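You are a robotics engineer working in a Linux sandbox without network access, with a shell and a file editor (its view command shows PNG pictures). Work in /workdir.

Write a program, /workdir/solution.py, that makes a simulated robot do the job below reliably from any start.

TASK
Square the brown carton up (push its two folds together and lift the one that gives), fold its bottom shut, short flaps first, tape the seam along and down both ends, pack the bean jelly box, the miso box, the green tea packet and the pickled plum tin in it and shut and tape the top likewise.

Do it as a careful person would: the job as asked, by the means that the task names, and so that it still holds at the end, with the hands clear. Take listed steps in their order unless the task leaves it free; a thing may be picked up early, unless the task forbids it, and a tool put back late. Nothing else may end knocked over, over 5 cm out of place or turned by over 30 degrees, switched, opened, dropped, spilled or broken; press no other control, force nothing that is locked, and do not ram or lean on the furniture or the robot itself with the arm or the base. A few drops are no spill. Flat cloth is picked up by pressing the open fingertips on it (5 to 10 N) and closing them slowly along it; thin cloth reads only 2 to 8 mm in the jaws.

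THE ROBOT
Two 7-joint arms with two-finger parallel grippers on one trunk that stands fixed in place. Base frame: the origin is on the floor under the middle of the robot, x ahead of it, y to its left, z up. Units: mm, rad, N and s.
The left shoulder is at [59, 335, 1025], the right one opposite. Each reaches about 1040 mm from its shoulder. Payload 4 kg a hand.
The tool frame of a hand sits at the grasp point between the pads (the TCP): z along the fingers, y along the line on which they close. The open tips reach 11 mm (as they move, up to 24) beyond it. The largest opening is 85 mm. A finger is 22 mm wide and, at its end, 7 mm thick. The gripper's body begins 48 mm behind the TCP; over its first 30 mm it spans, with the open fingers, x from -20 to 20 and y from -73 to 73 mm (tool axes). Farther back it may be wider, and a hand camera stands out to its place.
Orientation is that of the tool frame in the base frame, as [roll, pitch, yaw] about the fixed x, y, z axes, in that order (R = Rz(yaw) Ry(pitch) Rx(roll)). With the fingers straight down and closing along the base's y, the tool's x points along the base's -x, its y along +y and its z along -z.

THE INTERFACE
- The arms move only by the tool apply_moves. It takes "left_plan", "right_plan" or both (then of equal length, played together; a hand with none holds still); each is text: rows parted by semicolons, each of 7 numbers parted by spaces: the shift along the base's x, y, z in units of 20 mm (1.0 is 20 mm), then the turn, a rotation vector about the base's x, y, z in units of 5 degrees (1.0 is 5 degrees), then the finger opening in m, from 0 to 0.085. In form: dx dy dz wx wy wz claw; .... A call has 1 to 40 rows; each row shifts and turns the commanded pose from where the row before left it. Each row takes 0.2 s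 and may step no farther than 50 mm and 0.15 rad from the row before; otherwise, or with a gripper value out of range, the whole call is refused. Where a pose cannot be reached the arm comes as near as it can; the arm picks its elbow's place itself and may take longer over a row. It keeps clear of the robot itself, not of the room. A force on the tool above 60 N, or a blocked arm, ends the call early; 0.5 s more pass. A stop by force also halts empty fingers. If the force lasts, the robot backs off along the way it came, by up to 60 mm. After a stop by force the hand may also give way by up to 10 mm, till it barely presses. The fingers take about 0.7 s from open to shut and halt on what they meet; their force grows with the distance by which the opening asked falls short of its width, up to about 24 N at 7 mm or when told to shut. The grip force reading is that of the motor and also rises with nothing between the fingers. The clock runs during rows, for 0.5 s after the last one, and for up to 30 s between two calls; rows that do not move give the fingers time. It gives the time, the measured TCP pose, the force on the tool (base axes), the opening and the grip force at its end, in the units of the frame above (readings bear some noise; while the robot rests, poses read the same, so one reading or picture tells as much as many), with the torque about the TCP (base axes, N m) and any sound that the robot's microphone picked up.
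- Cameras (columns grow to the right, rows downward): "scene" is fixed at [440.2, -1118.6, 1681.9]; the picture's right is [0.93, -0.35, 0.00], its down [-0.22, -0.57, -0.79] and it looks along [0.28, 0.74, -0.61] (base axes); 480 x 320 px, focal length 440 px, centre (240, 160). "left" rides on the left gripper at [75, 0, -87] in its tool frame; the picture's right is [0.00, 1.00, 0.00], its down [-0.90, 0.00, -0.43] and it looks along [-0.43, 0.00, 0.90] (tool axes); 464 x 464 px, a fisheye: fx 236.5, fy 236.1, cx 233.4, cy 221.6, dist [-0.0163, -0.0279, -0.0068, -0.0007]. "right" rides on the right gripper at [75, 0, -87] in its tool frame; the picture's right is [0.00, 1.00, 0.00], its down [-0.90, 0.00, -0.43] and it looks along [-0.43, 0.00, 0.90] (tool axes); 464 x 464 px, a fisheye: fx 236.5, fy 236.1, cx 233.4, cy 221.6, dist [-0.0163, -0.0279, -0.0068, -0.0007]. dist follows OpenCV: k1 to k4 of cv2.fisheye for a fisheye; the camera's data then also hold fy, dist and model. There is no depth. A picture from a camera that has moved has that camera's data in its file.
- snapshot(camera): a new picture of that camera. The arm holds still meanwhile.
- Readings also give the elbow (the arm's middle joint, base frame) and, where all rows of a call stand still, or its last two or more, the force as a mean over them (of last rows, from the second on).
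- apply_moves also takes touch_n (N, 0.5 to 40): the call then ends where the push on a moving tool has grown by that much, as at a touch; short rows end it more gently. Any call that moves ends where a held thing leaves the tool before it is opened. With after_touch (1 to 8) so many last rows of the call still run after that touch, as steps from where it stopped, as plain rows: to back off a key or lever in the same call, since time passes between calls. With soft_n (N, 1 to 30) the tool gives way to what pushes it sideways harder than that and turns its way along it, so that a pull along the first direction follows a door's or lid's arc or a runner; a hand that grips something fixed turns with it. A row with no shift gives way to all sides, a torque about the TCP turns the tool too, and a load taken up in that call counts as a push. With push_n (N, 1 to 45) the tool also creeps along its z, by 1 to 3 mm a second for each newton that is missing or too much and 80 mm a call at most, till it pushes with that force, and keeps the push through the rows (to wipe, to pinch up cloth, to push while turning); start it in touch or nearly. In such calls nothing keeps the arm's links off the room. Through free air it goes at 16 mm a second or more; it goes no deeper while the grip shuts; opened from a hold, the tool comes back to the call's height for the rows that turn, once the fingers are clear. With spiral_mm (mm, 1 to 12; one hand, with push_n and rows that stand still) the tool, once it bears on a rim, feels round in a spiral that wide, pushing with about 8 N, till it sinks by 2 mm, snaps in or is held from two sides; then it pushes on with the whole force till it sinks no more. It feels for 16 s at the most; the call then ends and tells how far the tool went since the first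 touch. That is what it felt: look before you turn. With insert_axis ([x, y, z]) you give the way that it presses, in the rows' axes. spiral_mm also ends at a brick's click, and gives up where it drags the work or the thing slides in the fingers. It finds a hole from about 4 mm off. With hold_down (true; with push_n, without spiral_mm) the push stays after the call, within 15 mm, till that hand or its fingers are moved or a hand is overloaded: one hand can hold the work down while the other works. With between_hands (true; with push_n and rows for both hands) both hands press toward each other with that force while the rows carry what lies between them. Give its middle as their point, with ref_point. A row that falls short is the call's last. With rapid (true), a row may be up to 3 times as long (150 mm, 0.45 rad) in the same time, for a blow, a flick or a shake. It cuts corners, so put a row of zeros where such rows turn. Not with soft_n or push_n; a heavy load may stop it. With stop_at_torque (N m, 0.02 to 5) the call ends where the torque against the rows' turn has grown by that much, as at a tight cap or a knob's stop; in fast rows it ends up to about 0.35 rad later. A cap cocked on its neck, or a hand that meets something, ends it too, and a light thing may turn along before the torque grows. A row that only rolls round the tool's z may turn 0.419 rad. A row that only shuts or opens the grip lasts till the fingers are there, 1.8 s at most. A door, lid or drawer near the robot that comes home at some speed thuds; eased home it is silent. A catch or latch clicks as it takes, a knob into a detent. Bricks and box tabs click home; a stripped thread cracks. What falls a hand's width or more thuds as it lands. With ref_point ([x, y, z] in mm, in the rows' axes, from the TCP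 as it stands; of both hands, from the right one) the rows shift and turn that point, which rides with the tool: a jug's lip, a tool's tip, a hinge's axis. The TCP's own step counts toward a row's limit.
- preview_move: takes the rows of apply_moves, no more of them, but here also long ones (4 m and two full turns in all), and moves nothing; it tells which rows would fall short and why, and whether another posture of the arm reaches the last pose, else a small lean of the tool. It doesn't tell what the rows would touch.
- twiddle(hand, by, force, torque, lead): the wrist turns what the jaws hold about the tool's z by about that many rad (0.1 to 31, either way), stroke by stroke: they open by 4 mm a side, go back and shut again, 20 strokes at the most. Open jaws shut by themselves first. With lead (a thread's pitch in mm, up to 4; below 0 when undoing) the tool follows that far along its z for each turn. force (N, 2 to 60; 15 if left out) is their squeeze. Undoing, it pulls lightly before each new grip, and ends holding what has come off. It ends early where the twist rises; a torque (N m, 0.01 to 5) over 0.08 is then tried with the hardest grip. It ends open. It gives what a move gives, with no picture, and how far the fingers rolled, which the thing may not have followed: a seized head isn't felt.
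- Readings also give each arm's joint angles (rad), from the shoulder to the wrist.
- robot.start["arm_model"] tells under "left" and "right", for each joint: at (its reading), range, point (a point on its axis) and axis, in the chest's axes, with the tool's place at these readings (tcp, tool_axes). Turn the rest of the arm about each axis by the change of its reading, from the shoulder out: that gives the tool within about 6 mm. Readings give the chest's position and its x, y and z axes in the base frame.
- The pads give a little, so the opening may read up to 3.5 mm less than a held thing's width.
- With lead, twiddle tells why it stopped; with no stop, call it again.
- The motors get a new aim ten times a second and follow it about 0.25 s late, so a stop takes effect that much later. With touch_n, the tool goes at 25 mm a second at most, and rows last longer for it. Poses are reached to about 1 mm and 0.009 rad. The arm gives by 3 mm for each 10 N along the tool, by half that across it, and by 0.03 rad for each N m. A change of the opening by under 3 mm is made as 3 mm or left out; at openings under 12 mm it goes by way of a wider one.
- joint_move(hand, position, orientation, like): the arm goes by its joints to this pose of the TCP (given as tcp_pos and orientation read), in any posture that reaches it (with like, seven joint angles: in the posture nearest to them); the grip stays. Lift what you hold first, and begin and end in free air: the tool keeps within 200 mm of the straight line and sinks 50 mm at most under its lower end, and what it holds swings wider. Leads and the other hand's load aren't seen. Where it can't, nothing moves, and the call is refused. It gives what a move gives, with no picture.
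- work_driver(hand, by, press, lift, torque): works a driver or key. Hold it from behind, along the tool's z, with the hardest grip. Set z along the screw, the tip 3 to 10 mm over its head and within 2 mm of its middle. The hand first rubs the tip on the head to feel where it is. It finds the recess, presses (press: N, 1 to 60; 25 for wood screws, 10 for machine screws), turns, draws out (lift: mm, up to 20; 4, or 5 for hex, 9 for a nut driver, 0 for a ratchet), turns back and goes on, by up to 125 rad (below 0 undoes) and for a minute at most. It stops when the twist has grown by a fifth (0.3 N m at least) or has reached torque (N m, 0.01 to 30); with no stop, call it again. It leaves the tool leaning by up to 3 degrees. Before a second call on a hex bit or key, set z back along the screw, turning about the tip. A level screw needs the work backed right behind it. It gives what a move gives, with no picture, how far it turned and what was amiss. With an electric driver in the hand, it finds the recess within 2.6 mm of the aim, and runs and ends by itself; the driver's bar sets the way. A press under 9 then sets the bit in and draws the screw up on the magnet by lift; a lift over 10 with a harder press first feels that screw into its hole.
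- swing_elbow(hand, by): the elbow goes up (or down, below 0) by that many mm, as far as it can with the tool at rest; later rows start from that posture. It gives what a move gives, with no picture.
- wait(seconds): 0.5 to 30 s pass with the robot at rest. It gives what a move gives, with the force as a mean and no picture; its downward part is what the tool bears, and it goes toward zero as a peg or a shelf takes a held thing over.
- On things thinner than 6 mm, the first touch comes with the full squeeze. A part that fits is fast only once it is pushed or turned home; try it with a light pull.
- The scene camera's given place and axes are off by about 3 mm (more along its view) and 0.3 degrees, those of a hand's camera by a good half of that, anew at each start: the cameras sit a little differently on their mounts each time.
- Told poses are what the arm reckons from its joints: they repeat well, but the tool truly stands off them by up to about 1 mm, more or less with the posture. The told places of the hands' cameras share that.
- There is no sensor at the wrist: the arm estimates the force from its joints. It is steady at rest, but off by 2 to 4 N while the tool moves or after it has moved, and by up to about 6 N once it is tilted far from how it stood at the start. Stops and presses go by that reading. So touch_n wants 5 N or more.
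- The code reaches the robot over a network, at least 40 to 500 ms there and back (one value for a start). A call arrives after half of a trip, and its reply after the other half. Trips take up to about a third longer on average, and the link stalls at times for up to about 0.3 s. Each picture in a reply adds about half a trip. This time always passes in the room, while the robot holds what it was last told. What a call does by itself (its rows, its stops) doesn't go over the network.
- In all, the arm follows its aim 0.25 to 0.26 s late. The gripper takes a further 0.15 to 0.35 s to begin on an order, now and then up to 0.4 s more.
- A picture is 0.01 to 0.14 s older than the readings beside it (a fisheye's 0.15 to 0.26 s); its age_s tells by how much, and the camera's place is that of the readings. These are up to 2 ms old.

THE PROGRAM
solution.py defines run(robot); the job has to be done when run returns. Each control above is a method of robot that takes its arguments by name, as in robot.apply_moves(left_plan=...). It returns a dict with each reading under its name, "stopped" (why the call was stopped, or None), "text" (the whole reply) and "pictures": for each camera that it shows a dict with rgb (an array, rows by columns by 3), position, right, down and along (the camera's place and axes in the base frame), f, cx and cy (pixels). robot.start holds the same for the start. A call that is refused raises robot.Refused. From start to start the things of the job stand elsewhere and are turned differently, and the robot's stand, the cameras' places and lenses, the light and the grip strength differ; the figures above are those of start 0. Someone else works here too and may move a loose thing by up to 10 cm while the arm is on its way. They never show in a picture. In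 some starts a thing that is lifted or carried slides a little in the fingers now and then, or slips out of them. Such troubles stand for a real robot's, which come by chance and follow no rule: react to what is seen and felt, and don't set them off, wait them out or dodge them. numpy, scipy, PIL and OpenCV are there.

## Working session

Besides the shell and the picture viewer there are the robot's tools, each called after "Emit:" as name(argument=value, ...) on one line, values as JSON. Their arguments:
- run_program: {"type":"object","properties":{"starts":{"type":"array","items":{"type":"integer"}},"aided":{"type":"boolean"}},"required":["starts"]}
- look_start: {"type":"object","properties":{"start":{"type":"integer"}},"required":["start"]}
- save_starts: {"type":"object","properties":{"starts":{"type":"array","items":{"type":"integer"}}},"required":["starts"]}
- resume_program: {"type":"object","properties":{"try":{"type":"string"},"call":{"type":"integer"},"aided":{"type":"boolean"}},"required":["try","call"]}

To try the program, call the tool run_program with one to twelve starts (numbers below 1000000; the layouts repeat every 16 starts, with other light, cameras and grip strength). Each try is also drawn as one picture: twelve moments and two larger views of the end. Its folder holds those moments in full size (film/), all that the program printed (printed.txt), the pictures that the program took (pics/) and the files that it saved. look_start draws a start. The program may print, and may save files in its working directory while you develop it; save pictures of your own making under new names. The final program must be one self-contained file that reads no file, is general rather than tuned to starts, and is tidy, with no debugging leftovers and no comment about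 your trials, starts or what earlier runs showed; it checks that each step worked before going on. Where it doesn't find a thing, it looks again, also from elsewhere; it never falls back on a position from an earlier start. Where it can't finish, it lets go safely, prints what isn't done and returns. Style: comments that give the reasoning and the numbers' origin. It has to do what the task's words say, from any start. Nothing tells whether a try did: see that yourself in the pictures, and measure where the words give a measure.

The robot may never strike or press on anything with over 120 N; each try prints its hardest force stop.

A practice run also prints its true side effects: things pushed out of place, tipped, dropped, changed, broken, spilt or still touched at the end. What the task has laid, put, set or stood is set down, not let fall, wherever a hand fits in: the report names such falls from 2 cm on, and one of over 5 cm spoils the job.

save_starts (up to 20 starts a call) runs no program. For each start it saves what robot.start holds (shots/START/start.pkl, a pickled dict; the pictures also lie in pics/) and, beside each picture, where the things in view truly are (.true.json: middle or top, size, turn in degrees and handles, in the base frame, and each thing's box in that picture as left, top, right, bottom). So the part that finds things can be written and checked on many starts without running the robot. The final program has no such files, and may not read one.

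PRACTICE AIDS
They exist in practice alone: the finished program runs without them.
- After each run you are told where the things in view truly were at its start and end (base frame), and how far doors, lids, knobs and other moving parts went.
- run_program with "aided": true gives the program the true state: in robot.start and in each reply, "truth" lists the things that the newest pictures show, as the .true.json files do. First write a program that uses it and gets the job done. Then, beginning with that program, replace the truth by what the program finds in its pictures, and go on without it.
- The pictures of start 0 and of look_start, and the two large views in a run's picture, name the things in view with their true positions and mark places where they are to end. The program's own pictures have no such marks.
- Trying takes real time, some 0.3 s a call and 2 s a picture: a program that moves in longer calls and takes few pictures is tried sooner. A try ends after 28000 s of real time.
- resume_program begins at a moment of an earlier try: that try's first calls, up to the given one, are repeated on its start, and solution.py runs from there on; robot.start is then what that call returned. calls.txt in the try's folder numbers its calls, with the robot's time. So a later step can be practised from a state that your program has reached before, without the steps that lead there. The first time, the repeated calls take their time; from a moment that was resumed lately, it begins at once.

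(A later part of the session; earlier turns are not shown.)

```bash
cd /workdir; cat src/70_plans.py
```

```text
# ---------------------------------------------------------------------------------------
# The ways of doing each step. around(carton) gives all the blocks with the carton like that.
# ---------------------------------------------------------------------------------------

CAMERA = np.array([75.0, 0.0, -87.0])


def plan_look(plan, bot, hand, target, solids, gap, near=(380, 480), azimuth=None, lean=(20, 55)):
    """A pose from which the hand's camera sees a point, by default from the hand's own side.

    The fingers hide the lower half of the picture, so they, not the lens, point at the target.
    """
    if azimuth is None:
        home = bearing(bot.arms[hand].shoulder - target)
        azimuth = sorted((home, home - SIDE[hand] * 70))
    tool, away = aim(plan.some(*azimuth), plan.some(*lean), plan.some(-180, 180)), plan.some(*near)
    plan.add("look", solids, **{hand: Pose(target - tool[..., 2] * col(away) - tool @ CAMERA, tool, gap)})


def plan_slide(plan, hand, carton, goal, around):
    """Two open tips push the flat carton's far edge till it lies at goal.

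    They straddle the line on which the table's friction acts. That passes the carton's middle
    by the square of its mean radius (120 mm), times the turn (in rad) for each mm of the way.
    """
    gap = 80
    along, _, far = carton.axes.T
    way, yaw = goal.centre - carton.centre, wrap(bearing(goal.axes[:, 2]) - bearing(far))
    mean = turn(Z, yaw / 2) @ carton.axes
    aside = 120 ** 2 * np.radians(yaw) / norm(way) + (HIGH / 2 + FLAP) * (way @ mean[:, 0]) / (way @ mean[:, 2])
    tool = turn(along, plan.some(-30, 30)) @ frame(-Z, along * col(plan.any(-1, 1)))
    pose = touch(level(carton.centre + far * (HIGH / 2 + FLAP) + along * np.clip(aside, -125, 125)), tool, gap, -far)
    pose = pose + Z * col(TABLE + 1.5 + touch(0 * Z, tool, gap, -Z).place[:, 2] - pose.place[:, 2])
    pose = pose + far * col(np.maximum(0, 9 * dot(tool[..., 2], far)))      # leaning over it, they meet its upper layer first
    plan.cost = {hand: np.abs(dot(tool[..., 2], far)) / 3}
    plan.add("start", around(carton), **{hand: pose + far * 15 + Z * 110})
    plan.add("down", around(carton), **{hand: pose + far * 15})
    for t in np.linspace(0, 1, 5):
        state = carton.turned(turn(Z, yaw * t), carton.centre + way * t)
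        end = pose.carried(turn(Z, yaw * t), carton.centre, state.centre)
        plan.add("push", around(state), **{hand: end})
    plan.add("leave", around(goal), **{hand: end + goal.axes[:, 2] * 12})
    plan.add("leave", around(goal), **{hand: end + goal.axes[:, 2] * 12 + Z * 130})


def plan_squaring(plan, carton, slide, around):
    """The left hand backs the left fold, the right hand pushes the right fold and lifts it.

    Flat, the right fold's hinge lies 5.4 mm above the left one's, and this is the push's only
    lever: so the left tips bear as low as they can, and a right tip's edge just above that hinge.
    The creases spring back by 45 degrees, so the carton is taken past square to its limit of 135.
    Meanwhile it slides to the right by slide mm, as it then leans out over the left fold.
    """
    gap = 36
    along, _, far = carton.axes.T
    rising = lambda skew: Z * sind(skew) - along * cosd(skew)
    floor = lambda skew: carton.wall(0)[0] - along * np.interp(skew, (25, 75), (0, slide))

    def state(skew):
        return carton.but(skew=skew, centre=floor(skew) + rising(skew) * WIDE / 2)

    tilt = {h: plan.some(-58, 58) for h in HANDS}
    spot = {h: far * col(plan.some(-32, 32)) for h in HANDS}
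    left = turn(along, tilt["left"]) @ frame(-Z, along) @ turn(Z, plan.any(0, 90, 180, 270))
    finger, later = plan.any(-1, 1), plan.some(20, 45)
    right = turn(along, tilt["right"]) @ frame(-Z, -along * col(finger))
    plan.cost = {h: np.abs(tilt[h]) / 250 + norm(spot[h]) / 300 for h in HANDS}

    def stop(skew, press=0):
        tool = turn(far, -(7 + (later - 7) * np.interp(skew, (40, 60), (0, 1)))) @ left
        pose = touch(floor(skew) + along * LONG / 2 + spot["left"], tool, 0, -along)
        rise = TABLE + (0.3 if skew < 30 else 2) + touch(0 * Z, tool, 0, -Z).place[:, 2] - pose.place[:, 2]
        face = (CARD - rise * cosd(skew)) / sind(skew) if skew > 50 else 0
        return (pose + Z * col(rise) + along * col(face)).pressing(-along * press)

    def lift(skew, press=0):
        # From 45 degrees on, the outer finger slips down the wall till the inner one bears on the top.
        tool = turn(far, np.interp(skew, (40, 45, 90, 135), (15, 45, 45, 22.5))) @ right
        point = floor(skew) - along * LONG / 2 + spot["right"]
        if skew <= 40:
            point, into = point + rising(skew) * WIDE + Z * 1.2, along
        else:
            into = along * sind(skew) + Z * cosd(skew)
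            point = point + rising(skew) * (WIDE - np.interp(skew, (45, 90, 135), (10, 22.3, 18.2))) - into * CARD
        way = along if skew < 80 else -rising(skew)
        return touch(point, tool, gap, into, finger).pressing(way * press)

    flat = around(carton)
    plan.add("start", flat, left=stop(2) + along * 10 + Z * 110, right=lift(2) - along * 10 + Z * 110)
    plan.add("down", flat, left=stop(2) + along * 10 + Z * 8, right=lift(2) - along * 10 + Z * 8)
    plan.add("low", flat, left=stop(2) + along * 10, right=lift(2) - along * 10)
    plan.add("squeeze", flat, left=stop(2, 14), right=lift(2, 14))
    for stage, steps in (("crack", ((4, 14), (6, 14), (9, 14), (12, 14), (16, 13), (20, 12), (25, 10))),
                         ("raise", ((32, 8), (40, 6), (45, 3), (52, 2), (60, 2), (68, 2), (76, 2)))):
        for skew, press in steps:
            plan.add(stage, around(state(skew)), left=stop(skew, press), right=lift(skew, press))
    for skew, press in ((84, 3), (91, 6), (97, 8)):
        plan.add("raise", around(state(skew)), left=stop(skew), right=lift(skew, press))
    # Pressed down by its corner, the carton stays put without the left hand.
    away = stop(97).back(60) + along * 25 + Z * 30
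    plan.add("let go", around(state(97)), left=away)
    plan.add("let go", around(state(97)), left=away + Z * 130)
    for skew, press in ((105, 6), (115, 6), (125, 6), (135, 6)):
        plan.add("beyond", around(state(skew)), right=lift(skew, press))
    plan.add("beyond", around(state(135)), right=lift(135).pressing(-rising(135) * 6 + rising(225) * 8))
    for skew in (135, 125, 115, 105, 95, 88):
        plan.add("back", around(state(skew)), right=lift(skew, 4))
    plan.result = state(90)
    plan.add("leave", around(plan.result), right=lift(88).back(45))
    plan.add("leave", around(plan.result), right=lift(88).back(90) + Z * 50)


def plan_quarter_turn(plan, carton, axis, sense, driver, yaw, spot, around):
    """Both hands take the carton by two opposite walls and turn it by 90 degrees about axis.

    axis points to the left hand's wall. The driver's two open tips turn the carton; the other
    hand is just a pivot with one corner of its shut tips, so it may come from wherever it can.
    The carton is also turned about the upright by yaw, and set down at spot.
    """
    gap = 60
    half = (LONG if abs(axis @ carton.axes[:, 0]) > 0.7 else WIDE) / 2 + CARD
    spin = lambda t: turn(Z, yaw * t) @ turn(axis, 90 * sense * t)
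    plan.result = carton.turned(spin(1), spot).resting()
    states = [carton.turned(spin(t), carton.centre + (plan.result.centre - carton.centre) * t).resting()
              for t in np.linspace(0, 1, 10)]
    states = [state.but(centre=state.centre + Z * 28) for state in states]

    out, slant, begin = axis * SIDE[driver], plan.some(30, 62), plan.some(-85, -5)
    radial = apply(turn(axis, sense * begin), Z)
    tool = frame(-out * col(cosd(slant)) - radial * col(sind(slant)), np.cross(out, radial) * col(plan.any(-1, 1)))
    drive = touch(carton.centre + out * half, tool, gap, -out)
    off, follow = plan.some(-65, 65), plan.some(0, 1)
    pivot_tool = aim(bearing(-out) + off + yaw * (1 - follow) / 2, plan.some(30, 80), plan.some(-180, 180))
    plan.cost = {driver: np.abs(slant - 45) / 200, OTHER[driver]: np.abs(off) / 400}

    def hands(state, t, press=0, clear=0, lift=0):
        now = turn(Z, yaw * t) @ out
        pivot = touch(state.centre - now * half, turn(Z, yaw * t * follow) @ pivot_tool, 0, now)
        return {driver: (drive.carried(spin(t), carton.centre, state.centre) + now * clear + Z * lift).pressing(-now * press),
                OTHER[driver]: (pivot - now * clear + Z * lift).pressing(now * press)}

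    plan.add("start", around(carton), **hands(carton, 0, clear=70, lift=70))
    plan.add("near", around(carton), **hands(carton, 0, clear=22))
    plan.add("take", around(carton), **hands(carton, 0, press=7))
    for state, t in zip(states, np.linspace(0, 1, 10)):
        plan.add("turn", around(state), **hands(state, t, press=7))
    plan.add("set", around(plan.result), **{h: p.pressing(p.press - Z * 3) for h, p in hands(plan.result, 1, 7).items()})
    plan.add("set", around(plan.result), **hands(plan.result, 1, clear=12))
    plan.add("leave", around(plan.result), **hands(plan.result, 1, clear=70, lift=90))


def pinching(carton, wall, shift, tool):
    """Fingers, still open, either side of an upright flap, their pads' middle 4 mm below its edge."""
    return Pose(carton.on_flap(wall, FLAP - 4, shift)[0] - carton.wall(wall)[1] * CARD / 2 - tool[..., 2] * 6, tool, 26)


def plan_drag(plan, hand, carton, goal, wall, around):
    """One hand pinches the upright flap of a wall and draws the standing carton to goal."""
    out = carton.wall(wall)[1]
    lean, shift = plan.some(-50, 50), plan.some(-0.5, 0.5) * carton.wall(wall)[2]
    pose = pinching(carton, wall, np.cross(Z, out) * col(shift), over_edge(out, 0, lean, plan.any(0, 180)))
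    plan.cost = {hand: np.abs(lean) / 250 + np.abs(shift) / 400}
    plan.add("start", around(carton), **{hand: pose.back(50) + Z * 45})
    plan.add("near", around(carton), **{hand: pose})
    yaw = wrap(bearing(goal.axes[:, 0]) - bearing(carton.axes[:, 0]))
    for t in np.linspace(0, 1, 7):
        state = carton.turned(turn(Z, yaw * t), carton.centre + (goal.centre - carton.centre) * t)
        now = pose.carried(turn(Z, yaw * t), carton.centre, state.centre)
        plan.add("drag", around(state), **{hand: now.pressing(Z * 3)})
    plan.add("set", around(goal), **{hand: now})
    plan.add("leave", around(goal), **{hand: now.back(50) + Z * 65})
    plan.result = goal


ON_EDGE = (0, 12, 25, 38, 50)   # the angles through which a flap is led by its edge


def over_edge(out, tilt, lean, roll):
    """Tool axes that tilt outward over a flap and lean along it; at whole quarters of roll, an edge of the tips lies across its edge."""
    return turn(np.cross(Z, out), tilt) @ turn(out, lean) @ frame(-Z, out) @ turn(Z, roll)


def folding(carton, wall, angle, shift, radius, tilt, tool):
    """Shut fingers hold an upper flap at an angle.

    A fresh crease (0.27 N m short, 0.62 N m long) is far stiffer than the carton (1 N) is heavy,
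    so a push on the flap's face would shove the carton away. So the tips bear down on the flap's edge
    as they lead it over: the force stays steep enough for the table's friction (0.5) to hold.
    From 50 degrees on that is so anyway, and they slide down the face toward radius.
    """
    carton = carton.folded(wall, angle)
    out, tip = carton.wall(wall)[1], carton.flap(wall)[1]
    point, into = carton.on_flap(wall, FLAP + (radius - FLAP) * np.interp(angle, (50, 90), (0, 1)), shift)
    if angle > 50:
        return touch(point, tool, 0, into).pressing(into * 3)
    down = -Z * col(cosd(tilt)) - out * col(sind(tilt))
    return touch(point, tool, 0, down).pressing(-tip * np.interp(angle, (0, 25, 50), (5, 7, 3)))


def plan_short_flaps(plan, askew, holder, wall, around):
    """The holder folds one short flap, the helper the other; then the holder's open fingers span both.

    Let go, a flap springs back nearly half way and would jam the long flaps. Shut, the two
    flaps' tips are 68 mm apart, so the open fingers (85 mm) rest on one each, beside the seam.
    """
    carton, helper, other_wall = askew.but(skew=90), OTHER[holder], (wall + 2) % 4
    own, out = carton.axes[:, 1] * SIDE[holder], carton.axes[:, 0] * (2 - wall)
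    mine, theirs, radius = plan.some(12, 36), plan.some(-45, 52), plan.some(26, 50)
    sideways, pitch, finger = plan.some(-12, 20) * (np.cross(out, Z) @ own), plan.some(-4, 14), plan.any(-1, 1)
    tilt, lean, roll = plan.some(-4, 28), plan.some(-20, 60) * (np.cross(out, Z) @ own), plan.any(0, 90, 180, 270)
    later = plan.some(0, 50), plan.some(-30, 30), plan.some(-40, 40)
    plan.cost = {holder: np.abs(sideways) / 300, helper: (50 - radius) / 300 + (roll % 180 > 0) / 20 + norm(vec(*later)) / 500}
    span = LONG / 2 - (85 + TIP_THICK) / 2

    def state(first, second):
        return carton.folded(wall, first).folded(other_wall, second)

    def tilted(angle):
        return over_edge(out, angle, sideways, 90 - 90 * finger)

    def hands(angle):
        early, late = np.interp(angle, (25, 76), (0, 1)), np.interp(angle, (50, 88), (0, 1))
        tilt_now = np.minimum(tilt + later[0] * early, 38 + 60 * late)
        tool = over_edge(-out, tilt_now, lean + later[1] * early, roll + later[2] * late)
        return {holder: folding(carton, wall, min(angle, 88), own * col(mine), span + 1.5 * TIP_THICK, pitch, tilted(pitch + (3 - pitch) * late)),
                helper: folding(carton, other_wall, angle, own * col(theirs), radius, tilt_now, tool)}

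    def hold(gap, angle, tilt):
        """The outer finger stays at its end of the span."""
        point = state(angle, 0).on_flap(wall, span, own * col(mine))[0]
        return touch(point, tilted(tilt), gap, -Z, finger).pressing(-Z * 3)

    def pinches(carton):
        poses = {}
        for hand, i, off, tool in ((holder, wall, mine, (sideways, 90 - 90 * finger)), (helper, other_wall, theirs, (lean, roll - roll % 180))):
            face = carton.wall(i)[1]
            edge = np.cross(Z, face)
            poses[hand] = pinching(carton, i, edge * col(off * np.sign(edge @ own)), over_edge(face, 0, *tool))
        return poses

    # Open at both ends, the carton settles some degrees askew and would wedge the flaps: so the hands
    # first take it by these and twist it square, as the table's friction will then keep it.
    if abs(askew.skew - 90) > 1.5:
        plan.add("start", around(askew), **{h: p + Z * 60 for h, p in pinches(askew).items()})
        plan.add("take", around(askew), **pinches(askew))
        plan.add("twist", around(carton), **pinches(carton))
        plan.add("rise", around(carton), **{h: p + Z * 36 for h, p in pinches(carton).items()})
    else:
        plan.add("start", around(carton), **{h: p.pressing(0 * Z) + Z * 45 for h, p in hands(0).items()})
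    plan.add("near", around(carton), **{h: p.pressing(0 * Z) + Z * 14 for h, p in hands(0).items()})
    for angle in (*ON_EDGE, 63, 76, 88, 98):
        plan.add("fold", around(state(min(angle, 88), angle)), **hands(angle))
    # The finger that travels is tilted clear of the card, which it would else drag along.
    for gap, tilt_now in ((0, 3), (28, 5), (56, 5), (85, 5)):
        plan.add("span", around(state(92, 98)), **{holder: hold(gap, 92, tilt_now)})
    plan.result = state(96, 96)
    plan.add("span", around(state(96, 98)), **{holder: hold(85, 96, 0)})
    last = hands(98)[helper].pressing(0 * Z)
    plan.add("leave", around(plan.result), **{helper: last - out * 8 + Z * 10})
    plan.add("leave", around(plan.result), **{helper: last.back(30) - out * 45 + Z * 20})
    plan.add("leave", around(plan.result), **{helper: last.back(60) - out * 60 + Z * 55})
    for angle in (45, 70, 90):      # the holder must leave room for the first long flap
        plan.add("room", around(plan.result.folded(1 + SIDE[helper], angle)))


HOLD = 15.0     # aimed this far below the top, a hand presses with about 20 N; the four flaps push back with 14


def plan_long_flap(plan, hand, carton, around, spanning=None, later=None):
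    """A hand folds the long flap on its side and presses it down.

    For the first long flap the other hand is still spanning the short ones, and then withdraws.
    The left hand will then spread its fingers aslant over the seam to hold both flaps, near the
    end where the tape arrives last: so it turns their line level and 35 degrees or more off the seam.
    later is the other arm's balls by then, if it has no part in this plan.
    """
    wall, other = 1 + SIDE[hand], OTHER[hand]
    along, across, _ = carton.axes.T
    out = across * SIDE[hand]
    tilt, lean, roll = plan.some(8, 30), plan.some(-58, 58), plan.any(0, 90, 180, 270)
    tool, more = over_edge(out, tilt, lean, roll), plan.some(0, 35)
    shift = along * col(plan.some(-42, -10) if hand == "left" else plan.some(-25, 70))
    plan.cost = {hand: (roll % 180 == 0) / 20 + more / 500}

    def push(angle):
        tilted = turn(np.cross(Z, out), more * np.interp(angle, (50, 90), (0, 1))) @ tool
        return folding(carton, wall, angle, shift, 54, tilt, tilted)

    holder = {other: spanning + Z * 3} if spanning else {}
    plan.busy = tuple(holder)
    plan.add("start", around(carton), **{hand: push(0).pressing(0 * Z) + Z * 35 + out * 20}, **holder)
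    plan.add("near", around(carton), **{hand: push(0).pressing(0 * Z) + Z * 8})
    for angle in (*ON_EDGE, 63, 76, 90):
        plan.result = carton.folded(wall, angle)
        plan.add("fold", around(plan.result), **{hand: push(angle)})
    plan.add("press", around(plan.result), **{hand: push(90).pressing(-Z * HOLD)})
    if spanning:
        plan.add("withdraw", around(plan.result), **{other: spanning.back(110)})
        plan.add("withdraw", around(plan.result), **{other: spanning.back(110) - out * 70})
    shut = around(carton.folded([0, 2], 90))
    if hand == "right":
        plan.other[len(plan.stages)] = later
        plan.add("wait", shut, right=push(90))
        plan.add("leave", shut, right=push(90) + Z * 20)
        plan.add("leave", shut, right=push(90).back(110) + Z * 70)
        return
    finger, point = plan.any(-1, 1), plan.result.on_flap(wall, 54, shift)[0]
    level_tool = aim(bearing(out) + plan.some(35, 62), plan.some(28, 70), 90 - 90 * finger)
    plan.cost["left"] = plan.cost["left"] + norm(rotvec(level_tool @ flip(push(90).tool))) / 10
    turning = between((point, push(90).tool), (point, level_tool), 1, 1)[1]
    for t in np.linspace(0, 1, 7):
        plan.add("turn", around(plan.result), left=touch(point, turning(t)[1], 0, -Z).pressing(-Z * 9))
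    # The finger that is farther from the seam stays where it is, the other one goes over.
    plan.other[len(plan.stages)] = later
    for gap in (0, 15, 30, 45, 62):
        plan.add("spread", shut, left=touch(point, level_tool, gap, -Z, -finger))
    plan.add("hold", shut, left=touch(point, level_tool, 62, -Z, -finger).pressing(-Z * HOLD))


def gun_grip(slant):
    """The tool's place and axes in the gun's frame, the fingers slant degrees off the handle.

    The pads resist only 0.28 N m about their closing line, so they hold the handle near the roll.
    """
    return np.array([-48.0, HANDLE_Y, 0.0]), frame(vec(cosd(slant), 0, -sind(slant)), -Y)


def plan_gun(plan, gun, grip, solids, gap=50):
    """Down to the gun as it lies and up with it; or, backward, putting it down."""
    pose = Pose(gun.centre + gun.axes @ grip[0], gun.axes @ grip[1], gap)
    plan.add("start", solids, right=pose.back(30) + Z * 150)
    plan.add("near", solids, right=pose.back(30) + Z * 15)
    plan.add("on", solids, right=pose)
    plan.add("up", solids, right=pose + Z * 25)
    plan.add("up", solids, right=pose + Z * 170)


TAB = 48.0      # how far the tape runs down each end


def plan_tape(plan, carton, grip, holding, solids):
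    """The roller goes up the far end, along the seam and down the near end, where the blade cuts.

    The handle leans toward the way of travel. On the near end it must lean by 45 degrees or more
    to keep roll and blade off the card; set upright again, the blade swings through the tape.
    The left hand, holding, keeps both flaps down till 80 mm of tape do so; then it makes way
    and presses beside the seam, which keeps the carton from sliding.
    """
    plan.busy, plan.result = ("left",), grip
    far, end = carton.axes[:, 0], LONG / 2 + CARD
    top = carton.centre + Z * (HIGH / 2 + CARD)
    first, middle, last = plan.some(-25, 2), plan.some(0, 30), plan.some(49, 56)
    plan.cost = {"right": np.abs(first + 12) / 200}

    point, into = carton.on_flap(2, plan.some(14, 24), far * col(plan.some(-45, 45)))
    brace = touch(point, turn(Z, plan.some(-40, 8)) @ holding.tool, 0, into)

    def add(stage, point, normal, lean, press=0.0, off=0.0, **left):
        nose = -Z * col(cosd(lean)) + far * col(sind(lean))
        side = far * col(cosd(lean)) + Z * col(sind(lean))
        axes = np.stack([nose, side, np.cross(nose, side)], -1)
        out = Z * cosd(normal) + far * sind(normal)
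        place = top + point + out * (ROLLER_RADIUS + off) + axes @ (grip[0] - ROLLER)
        plan.add(stage, solids, right=Pose(place, axes @ grip[1], 0, -out * press), **left)

    add("start", far * end + Z * 40, 90, first, off=45, left=holding.pressing(-Z * HOLD))
    add("near", far * end - Z * TAB, 90, first, off=22)
    add("stick", far * end - Z * TAB, 90, first, 12)
    add("on", far * end - Z * 8, 90, first, 12)
    # Round an edge the push eases off: else the roller hangs on it, and the gun is prised out of line.
    for normal, press in ((75, 8), (45, 2), (15, 5)):
        add("on", far * end, normal, first, press)
    add("on", far * (end - 8), 0, first, 8)
    for t in (0.25, 0.5, 0.75, 1):
        add("on", far * (end - 85 * t), 0, first + (middle - first) * t, 8)
    plan.add("make way", solids, left=holding + Z * 16)
    plan.add("make way", solids, left=brace + Z * 16)
    plan.add("brace", solids, left=brace.pressing(-Z * HOLD))
    for t in np.linspace(0, 1, 7):
        add("along", far * (end - 85 - 110 * t), 0, middle + (last - middle) * t, 8)
    add("along", -far * end, 0, last, 7)
    for normal, press in ((-25, 3), (-60, 0), (-85, 3)):
        add("off", -far * end, normal, last, press)
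    add("off", -far * end - Z * 14, -90, last, 10)
    add("off", -far * end - Z * TAB, -90, last, 10)
    add("cut", -far * end - Z * TAB, -90, last, off=5)
    add("cut", -far * end - Z * (TAB + 38), -90, last, off=6)
    add("leave", -far * end - Z * (TAB + 30), -90, last - 6, off=30)
    add("leave", -far * end + Z * 20, -90, last - 22, off=55)
    plan.add("let go", solids, left=brace + Z * 25)
    plan.add("let go", solids, left=brace.back(70) + Z * 70)


# Two stacks, one in each half of the carton: the hand fits in only along the carton's middle line.
# Both stay under the short flaps (88 mm above the floor), and the lower one leaves room for a flap to dip.
PACKING = (("miso box", 1), ("green tea packet", -1), ("bean jelly box", 1), ("pickled plum tin", -1))


def plan_pack(plan, hand, name, thing, carton, foot, solids_at_tray, solids):
    """A hand takes a thing by its long sides and stands it in the carton with the middle of its foot at foot."""
    size = np.array(GOODS[name], float)
    along, across, _ = carton.axes.T
    gap = size[1] + 18
    lean = plan.some(0, 32) * plan.any(0, 1, 1)
    # In the thing's frame: the hand leans along its length, the camera on the upper side.
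    tool = aim(180, lean)
    tips = vec(plan.some(-10, 10) * ("tin" not in name), 0, size[2] / 2 - min(22, size[2] - 11))
    local = Pose(tips - tool[..., 2] * tip_reach(size[1]), tool, gap)
    yaw = bearing(thing.axes[:, 0]) + (plan.some(-180, 180) if "tin" in name else plan.any(0, 180))
    take = local.carried(turn(Z, yaw), 0 * Z, thing.centre)
    final = bearing(along) + plan.any(0, 180) + plan.some(-6, 6)
    centre = foot + Z * size[2] / 2
    put = local.carried(turn(Z, final), 0 * Z, centre)
    plan.cost = {hand: lean / 200 + np.abs(tips[:, 0]) / 100 + np.abs(wrap(final - bearing(along), 180)) / 60}

    over = carton.centre[2] + HIGH / 2 + FLAP + size[2] / 2 + 22
    start, end = level(thing.centre, over), level(centre, over)
    swing = wrap(final - yaw) + 360 * plan.any(0, 0, 0, -1, 1)
    swing = np.where(np.abs(swing) > 250, wrap(swing), swing)
    tilt = turn(np.cross(Z, heading(plan.some(0, 360))), plan.some(0, 16))  # aloft it may tilt, for reach
    plan.add("start", solids_at_tray, **{hand: take + Z * 110})
    plan.add("near", solids_at_tray, **{hand: take})
    plan.add("lift", solids_at_tray, **{hand: take + Z * 45})
    for t in np.linspace(0, 1, 5):
        aloft = local.carried(tilt @ turn(Z, yaw + swing * t), 0 * Z, start + (end - start) * t)
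        plan.add("carry", solids, **{hand: aloft.opened(size[1])})
    plan.add("in", solids, **{hand: put.opened(size[1]) + Z * (over - centre[2] - 55)})
    plan.add("in", solids, **{hand: put.opened(size[1]) + Z * 12})
    plan.add("down", solids, **{hand: put.opened(size[1] + 9)})
    plan.add("leave", solids, **{hand: put.opened(size[1] + 9) + Z * (over - centre[2] - 55)})
    plan.add("leave", solids, **{hand: aloft.opened(size[1] + 9)})
    plan.result = goods(name, centre, bearing(along))
```

```bash
cd /workdir; cat src/80_job.py
```

```text
# ---------------------------------------------------------------------------------------
# The job
# ---------------------------------------------------------------------------------------

class Job:
    def __init__(self, robot):
        self.bot = Bot(robot)
        self.room = self.carton = self.gun = self.tray = self.spot = self.seam = None
        self.goods, self.packed = {}, {}

    def around(self, carton=None, without=()):
        """Everything that can be bumped into. Things that are to stay untouched count 4 mm larger."""
        things = {"gun": self.gun, "tray": self.tray, **self.goods}
        carton = carton or self.carton
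        inside = [thing.turned(carton.axes, carton.centre + carton.axes @ thing.centre).solids() for thing in self.packed.values()]
        return np.vstack([self.room.table, self.room.rest, carton.solids(), *inside]
                         + [thing.solids(4) for name, thing in things.items() if name not in without])

    def prepare(self, what, plans, moved, without=()):
        """Plans a step and goes to its start; there it looks again, as things may have been moved meanwhile."""
        for _ in range(4):
            plan = best_plan(self.bot, what, plans())
            self.bot.begin(plan, self.around(without=without))
            if not moved():
                return plan
        raise Trouble("things kept moving before I could %s" % what)

    def stand_back(self, hand, without=()):
        """Takes a hand out of the other one's way, to where it sees the carton."""
        solids = self.around(without=without)
        look = (plan_look, self.bot, hand, self.carton.centre, solids, self.bot.told[hand].gap)
        self.bot.begin(best_plan(self.bot, "stand back", [look]), solids)

    def choose_spot(self):
        """Where the standing carton is worked on, and which way its seam runs.

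        It has to stand on the table, clear of tray and gun, within both arms' reach; and the right
        wrist's straight way of 510 mm while taping has to stay in the ring that the wrist can reach.
        """
        room, arms = self.room, self.bot.arms
        depth, left, seam = (a.ravel() for a in np.meshgrid(np.arange(80, 260, 10), np.arange(-1300, -200, 10), np.arange(-60, 21, 3)))
        centre = room.corner + room.deep * col(depth) + room.leftward * col(left)
        far, across = heading(seam), heading(seam + 90)
        outline = centre[:, None] + np.stack([far * a * LONG / 2 + across * b * WIDE / 2
                                              for a in (-1, 0, 1) for b in (-1, 0, 1)], 1)
        wrist = [centre + far * a - across * 268 + Z * z - arms["right"].shoulder
                 for a, z in ((200, 450), (-200, 480), (-360, 290))]
        span = {h: norm(level(centre - arms[h].shoulder)) for h in HANDS}
        scores = np.array([(room.depth(outline).min(1) + 20) / 15, (distance(outline, self.tray.solids()).min(1) - 15) / 35,
                           (distance(outline + Z * 30, self.gun.solids()).min(1) - 30) / 50,
                           (REACH[1] - norm(wrist[0])) / 40, (np.minimum(norm(wrist[1]), norm(wrist[2])) - REACH[0]) / 42])
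        merit = np.minimum(scores.min(0), 1) - np.maximum(span["left"], span["right"] - 80) / 300 - np.abs(seam + 30) / 300
        self.spot, self.seam = centre[merit.argmax()], float(seam[merit.argmax()])

    def handier(self):
        """Where a push on its far edge can take the flat carton so that its folds are nearer to the arms and have room."""
        carton, room = self.carton, self.room
        length, yaw, slip = (a.ravel() for a in np.meshgrid(np.arange(40, 170, 10), np.arange(-36, 37, 3), np.arange(-15, 16, 5)))
        start = bearing(carton.axes[:, 2])
        way = -heading(start + yaw / 2 + slip) * col(length)

        def at(t, along, far):
            return carton.centre + way * t + heading(start + yaw * t + 90) * along + heading(start + yaw * t) * far

        half = (LONG + WIDE) / 2
        sides = lambda t: np.stack([at(t, a, f) for a in (-half, half) for f in np.linspace(-1, 1, 9) * (HIGH / 2 + FLAP)], 1)
        gaps = [distance(sides(t), np.vstack([self.tray.solids(), self.gun.solids()])).min(1) for t in (0.3, 0.6, 1)]
        folds = {h: at(1, half * SIDE[h], 0) for h in HANDS}
        # An arm that leans by 30 degrees reaches 860 mm over the table; a turn takes 3 mm of way for each degree.
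        scores = ([(930 - norm(level(folds[h] - self.bot.arms[h].shoulder))) / 70 for h in HANDS]
                  + [(room.depth(folds[h]) - 45) / 20 for h in HANDS]
                  + [gaps[0] / 10, gaps[1] / 15, gaps[2] / 50, np.where(3 * np.abs(yaw) > length, -9, 9)])
        best = (np.minimum(1, np.min(scores, 0)) - length / 800 - np.abs(yaw) / 300 - np.abs(slip) / 150).argmax()
        return carton.turned(turn(Z, yaw[best]), carton.centre + way[best])

    def bring_within_reach(self):
        """Where both hands can't get at the flat carton's folds, it is slid toward the table's edge."""
        bot = self.bot
        for _ in range(3):
            try:
                return best_plan(bot, "square the carton", self.squarings(self.carton), 0.4)
            except Trouble:
                hand = min(HANDS, key=lambda h: norm(bot.arms[h].shoulder - self.carton.centre))
            self.stand_back(OTHER[hand])
            plan = self.prepare("slide the carton", lambda: [(plan_slide, hand, self.carton, self.handier(), self.around)], self.see_carton)
            bot.play(plan, "down")
            bot.play(plan, "push", step=6, angle=0.03)
            bot.play(plan, "leave")
            self.carton = self.handier()
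            self.see_carton()

    def squarings(self, carton):
        # Leaning over at 135 degrees, the left wall must pass above the tray and what is on it.
        fold = carton.wall(0)[0] + carton.axes[:, 0] * LONG / 2
        free = distance(fold + carton.axes[:, 2] * col(np.linspace(-127, 127, 9)), self.tray.solids()).min()
        return ((plan_squaring, carton, slide, self.around) for slide in np.clip(np.array([75, 120, 45]) - free, 0, 110))

    def check_squeeze(self, leftward, least):
        """Whether something between the hands holds them apart, by least mm more than they were told."""
        bot = self.bot
        return sum(SIDE[h] * (bot.place(h) - bot.told[h].place) @ leftward for h in HANDS) > least

    def check_there(self, hands, slack):
        """Whether nothing keeps these hands more than slack mm from where they were told to be."""
        return all(norm(self.bot.place(h) - self.bot.told[h].place) < slack for h in hands)

    def square(self):
        bot = self.bot
        for higher in (0, 1.5, -1.5):
            plan = self.prepare("square the carton", lambda: self.squarings(self.carton), self.see_carton)
            bot.play(plan, "down")
            bot.play(plan, "low", step=4)
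            # Heights count to a millimetre here, so the arms' own small misses are made up for.
            shift = {h: Z * (bot.told[h].place[2] - bot.place(h)[2]) for h in HANDS}
            shift["right"] = shift["right"] + Z * higher
            bot.play(plan, "squeeze", shift=shift, step=3)
            bot.play(plan, "crack", shift=shift, step=3)
            if self.check_squeeze(self.carton.axes[:, 0], 6):
                break
            bot.go({h: way[::-1] for h, way in plan.poses("start", "down", "low", "squeeze", "crack").items()}, step=8)
        else:
            raise Trouble("the carton's fold did not give")
        bot.play(plan, "raise", step=7, angle=0.06)
        bot.play(plan, "let go", step=25)
        bot.play(plan, "beyond", step=8)
        bot.call("wait", seconds=15)    # card creeps: the creases take their set only after some seconds
        bot.play(plan, "back", step=8)
        bot.play(plan, "leave")
        self.carton = plan.result
        self.see_carton()
        if abs(self.carton.skew - 90) > 14:
            raise Trouble("the carton did not stay square")

    def quarter_turn(self, index, end=None):
        """Turns the carton about one of its axes (by index), so that its end (+1 or -1), if given, comes up."""
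        def plans():
            carton = self.carton
            axis = carton.axes[:, index] * np.sign(carton.axes[:, index] @ heading(self.room.yaw / 2 + 90))
            senses = [s for s in (1, -1) if end is None or (turn(axis, 90 * s) @ carton.axes[:, 2])[2] * end > 0]
            drivers = sorted(HANDS, key=lambda h: norm(self.bot.arms[h].shoulder - carton.centre))
            wanted = wrap(self.seam + 90 * index - bearing(axis), 180)
            for yaw, spot in ((np.clip(wanted, -25, 25), self.spot), (0, carton.centre)):
                for driver, sense in itertools.product(drivers, senses):
                    yield (plan_quarter_turn, carton, axis, sense, driver, yaw, spot, self.around)

        plan = self.prepare("turn the carton", plans, self.see_carton)
        self.bot.play(plan, "near")
        self.bot.play(plan, "take", step=5)
        self.bot.play(plan, "turn", step=12, angle=0.07)
        self.bot.play(plan, "set", step=5)
        self.bot.play(plan, "leave")
        self.carton = plan.result
        self.see_carton()

    def put_in_place(self):
        """Draws the standing carton to the spot, its seam the right way."""
        def plans():
            for yaw in sorted((self.seam, self.seam + 180), key=lambda a: abs(wrap(a - bearing(self.carton.axes[:, 0])))):
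                spin = turn(Z, yaw - bearing(self.carton.axes[:, 0]))
                goal = self.carton.turned(spin, level(self.spot, self.carton.centre[2]))
                for wall in sorted(range(4), key=lambda i: norm(self.carton.wall(i)[0] - self.bot.arms[hand].shoulder) + 100 * (i % 2)):
                    yield (plan_drag, hand, self.carton, goal, wall, self.around)

        for _ in range(3):
            self.carton = self.carton.facing(self.seam)
            if norm(level(self.carton.centre - self.spot)) < 14 and abs(bearing(self.carton.axes[:, 0]) - self.seam) < 5:
                return
            hand = min(HANDS, key=lambda h: norm(self.bot.arms[h].shoulder - self.spot))
            self.stand_back(OTHER[hand])
            plan = self.prepare("move the carton", plans, self.see_carton)
            self.bot.play(plan, "near", step=12)
            self.bot.grip(**{hand: 0})
            self.bot.play(plan, "drag", "set", gap=0, step=12, angle=0.07)
            self.bot.grip(**{hand: 26})
            self.bot.play(plan, "leave")
            self.carton = plan.result
            self.see_carton()
        raise Trouble("the carton would not go to its place")

    def shut(self):
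        """Folds the upper flaps, short ones first, and leaves the left hand holding them."""
        bot = self.bot
        holders = sorted(HANDS, key=lambda h: norm(bot.arms[h].shoulder - self.carton.centre))
        plan = self.prepare("fold the short flaps", lambda: ((plan_short_flaps, self.carton, holder, wall, self.around)
                                                            for holder in holders for wall in (1, 3)), self.see_carton)
        holder = max(HANDS, key=lambda h: plan.ways[h][-1].gap)
        if "twist" in plan.stages:
            bot.play(plan, "take", step=12)
            bot.grip(left=0, right=0)
            bot.play(plan, "twist", gap=0, angle=0.015)
            bot.grip(left=26, right=26)
        bot.play(plan, "rise", "near")
        bot.play(plan, "fold", step=6, angle=0.06)
        if not self.check_there(HANDS, 9):
            raise Trouble("the short flaps jammed")
        bot.play(plan, "span", step=5)
        bot.play(plan, "leave", step=12)
        self.carton = plan.result
        helper = OTHER[holder]
        first = self.prepare("fold a long flap", lambda: [(plan_long_flap, helper, self.carton, self.around, bot.told[holder])],
                             self.see_carton)
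        bot.play(first, "near", only=helper, step=10)
        bot.play(first, "fold", "press", only=helper, step=6, angle=0.06)
        bot.play(first, "withdraw", only=holder)
        if helper == "left":
            bot.play(first, "turn", only=helper, step=6)
        self.carton = first.result
        later = bot.arms["left"].balls(first.joints["left"][-1], 62) if helper == "left" else bot.balls("right")
        second = self.prepare("fold a long flap", lambda: [(plan_long_flap, holder, self.carton, self.around, None, later)], self.see_carton)
        bot.play(second, "near", step=10)
        bot.play(second, "fold", "press", "turn", step=6, angle=0.06)
        folds = {helper: first, holder: second}
        bot.play(folds["left"], "spread", "hold", only="left", step=5)
        bot.play(folds["right"], "leave", only="right")
        self.holding = folds["left"].poses("spread")["left"][-1]
        self.carton = self.carton.folded([0, 1, 2, 3], 90)

    def take_gun(self):
        bot = self.bot
        grips = [gun_grip(slant) for slant in (60, 50, 70)]

        def tapings():
            for grip in grips:
                self.hold_gun(grip)
                yield plan_tape, self.carton, grip, self.holding, self.around(without=["gun"])

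        grip = best_plan(bot, "tape the seam", tapings()).result
        self.hold_gun(None)
        plan = self.prepare("take the tape gun", lambda: [(plan_gun, self.gun, grip, self.around())], self.see_gun)
        bot.play(plan, "near")
        bot.play(plan, "on", step=8)
        bot.grip(right=0)
        self.hold_gun(grip)
        bot.carrying.add("right")
        bot.play(plan, "up", gap=0, step=10)
        self.see_grip()

    def hold_gun(self, grip):
        """Notes how the right hand holds the gun (the tool's place and axes in the gun's frame), or that it doesn't."""
        self.grip = grip
        self.bot.arms["right"].load = (np.zeros((0, 5)) if grip is None
                                       else np.hstack([(GUN_BALLS[:, :3] - grip[0]) @ grip[1], GUN_BALLS[:, 3:]]))

    def tape(self):
        bot, solids = self.bot, self.around(without=["gun"])
        plan = self.prepare("tape the seam", lambda: [(plan_tape, self.carton, self.grip, self.holding, solids)],
                            self.see_grip, ["gun"])
        bot.play(plan, "near")
        bot.play(plan, "stick", "on", step=6, angle=0.05)
        bot.play(plan, "make way", step=12)
        bot.play(plan, "brace", step=6)
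        bot.play(plan, "along", "off", step=7, angle=0.05)
        bot.play(plan, "cut", step=4, angle=0.05)
        bot.play(plan, "leave", step=10)
        bot.play(plan, "let go")

    def put_gun_back(self):
        bot = self.bot
        self.see_grip()
        self.stand_back("left", ["gun"])
        grip, solids = self.grip, self.around(without=["gun"])
        self.hold_gun(None)
        plan = best_plan(bot, "put the tape gun back", [(plan_gun, self.gun, grip, solids, 0)])
        self.hold_gun(grip)
        bot.begin(plan, solids)
        lying = plan.poses("on")["right"][0]
        bot.go({"right": [lying + Z * 15]})
        bot.go({"right": [lying + Z * -2]}, step=3)
        bot.carrying.clear()
        self.hold_gun(None)
        bot.grip(right=50)
        bot.go({"right": [p.opened(50) for p in plan.poses("start", "near")["right"][::-1]]})

    def pack(self, name, half):
        bot = self.bot
        hands = sorted(HANDS, key=lambda h: norm(bot.arms[h].shoulder - self.goods[name].centre))

        def plans():
            carton = self.carton
            below = [t.centre[2] + GOODS[n][2] / 2 for n, t in self.packed.items() if t.centre[0] * half > 0]
            foot = carton.centre + carton.axes[:, 0] * half * 46 + Z * max(below, default=SUNK - HIGH / 2)
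            yield (plan_pack, hands[0], name, self.goods[name], carton, foot, self.around(without=["tray"]), self.around(without=[name]))

        hand = hands[0]
        self.stand_back(OTHER[hand])
        plan = self.prepare("pack the " + name, plans, lambda: self.see_goods(name) | self.see_carton())
        bot.play(plan, "near", step=12)
        bot.grip(**{hand: 0})
        bot.carrying.add(hand)
        bot.play(plan, "lift", "carry", gap=0, step=18)
        bot.play(plan, "in", gap=0, step=10)
        bot.play(plan, "down", gap=0, step=3)
        bot.carrying.clear()
        bot.grip(**{hand: GOODS[name][1] + 9})
        bot.play(plan, "leave", step=15)
        del self.goods[name]
        self.packed[name] = plan.result.turned(self.carton.axes.T, (plan.result.centre - self.carton.centre) @ self.carton.axes)

    def steps(self):
        seal = lambda end: [("shut the " + end, self.shut), ("take the tape gun", self.take_gun),
                            ("tape the " + end, self.tape), ("put the tape gun back", self.put_gun_back)]
        return ([("find the things", self.survey), ("choose where to work", self.choose_spot),
                 ("bring the carton within reach", self.bring_within_reach), ("square the carton", self.square),
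                 ("stand the carton bottom up", lambda: self.quarter_turn(0, -1)), ("put it in place", self.put_in_place)]
                + seal("bottom")
                + [("turn the carton on its end", lambda: self.quarter_turn(1)),
                   ("turn the carton upright", lambda: self.quarter_turn(1, -1)), ("put it in place", self.put_in_place)]
                + [("pack the " + name, lambda name=name, half=half: self.pack(name, half)) for name, half in PACKING]
                + [("put it in place", self.put_in_place)] + seal("top"))
```

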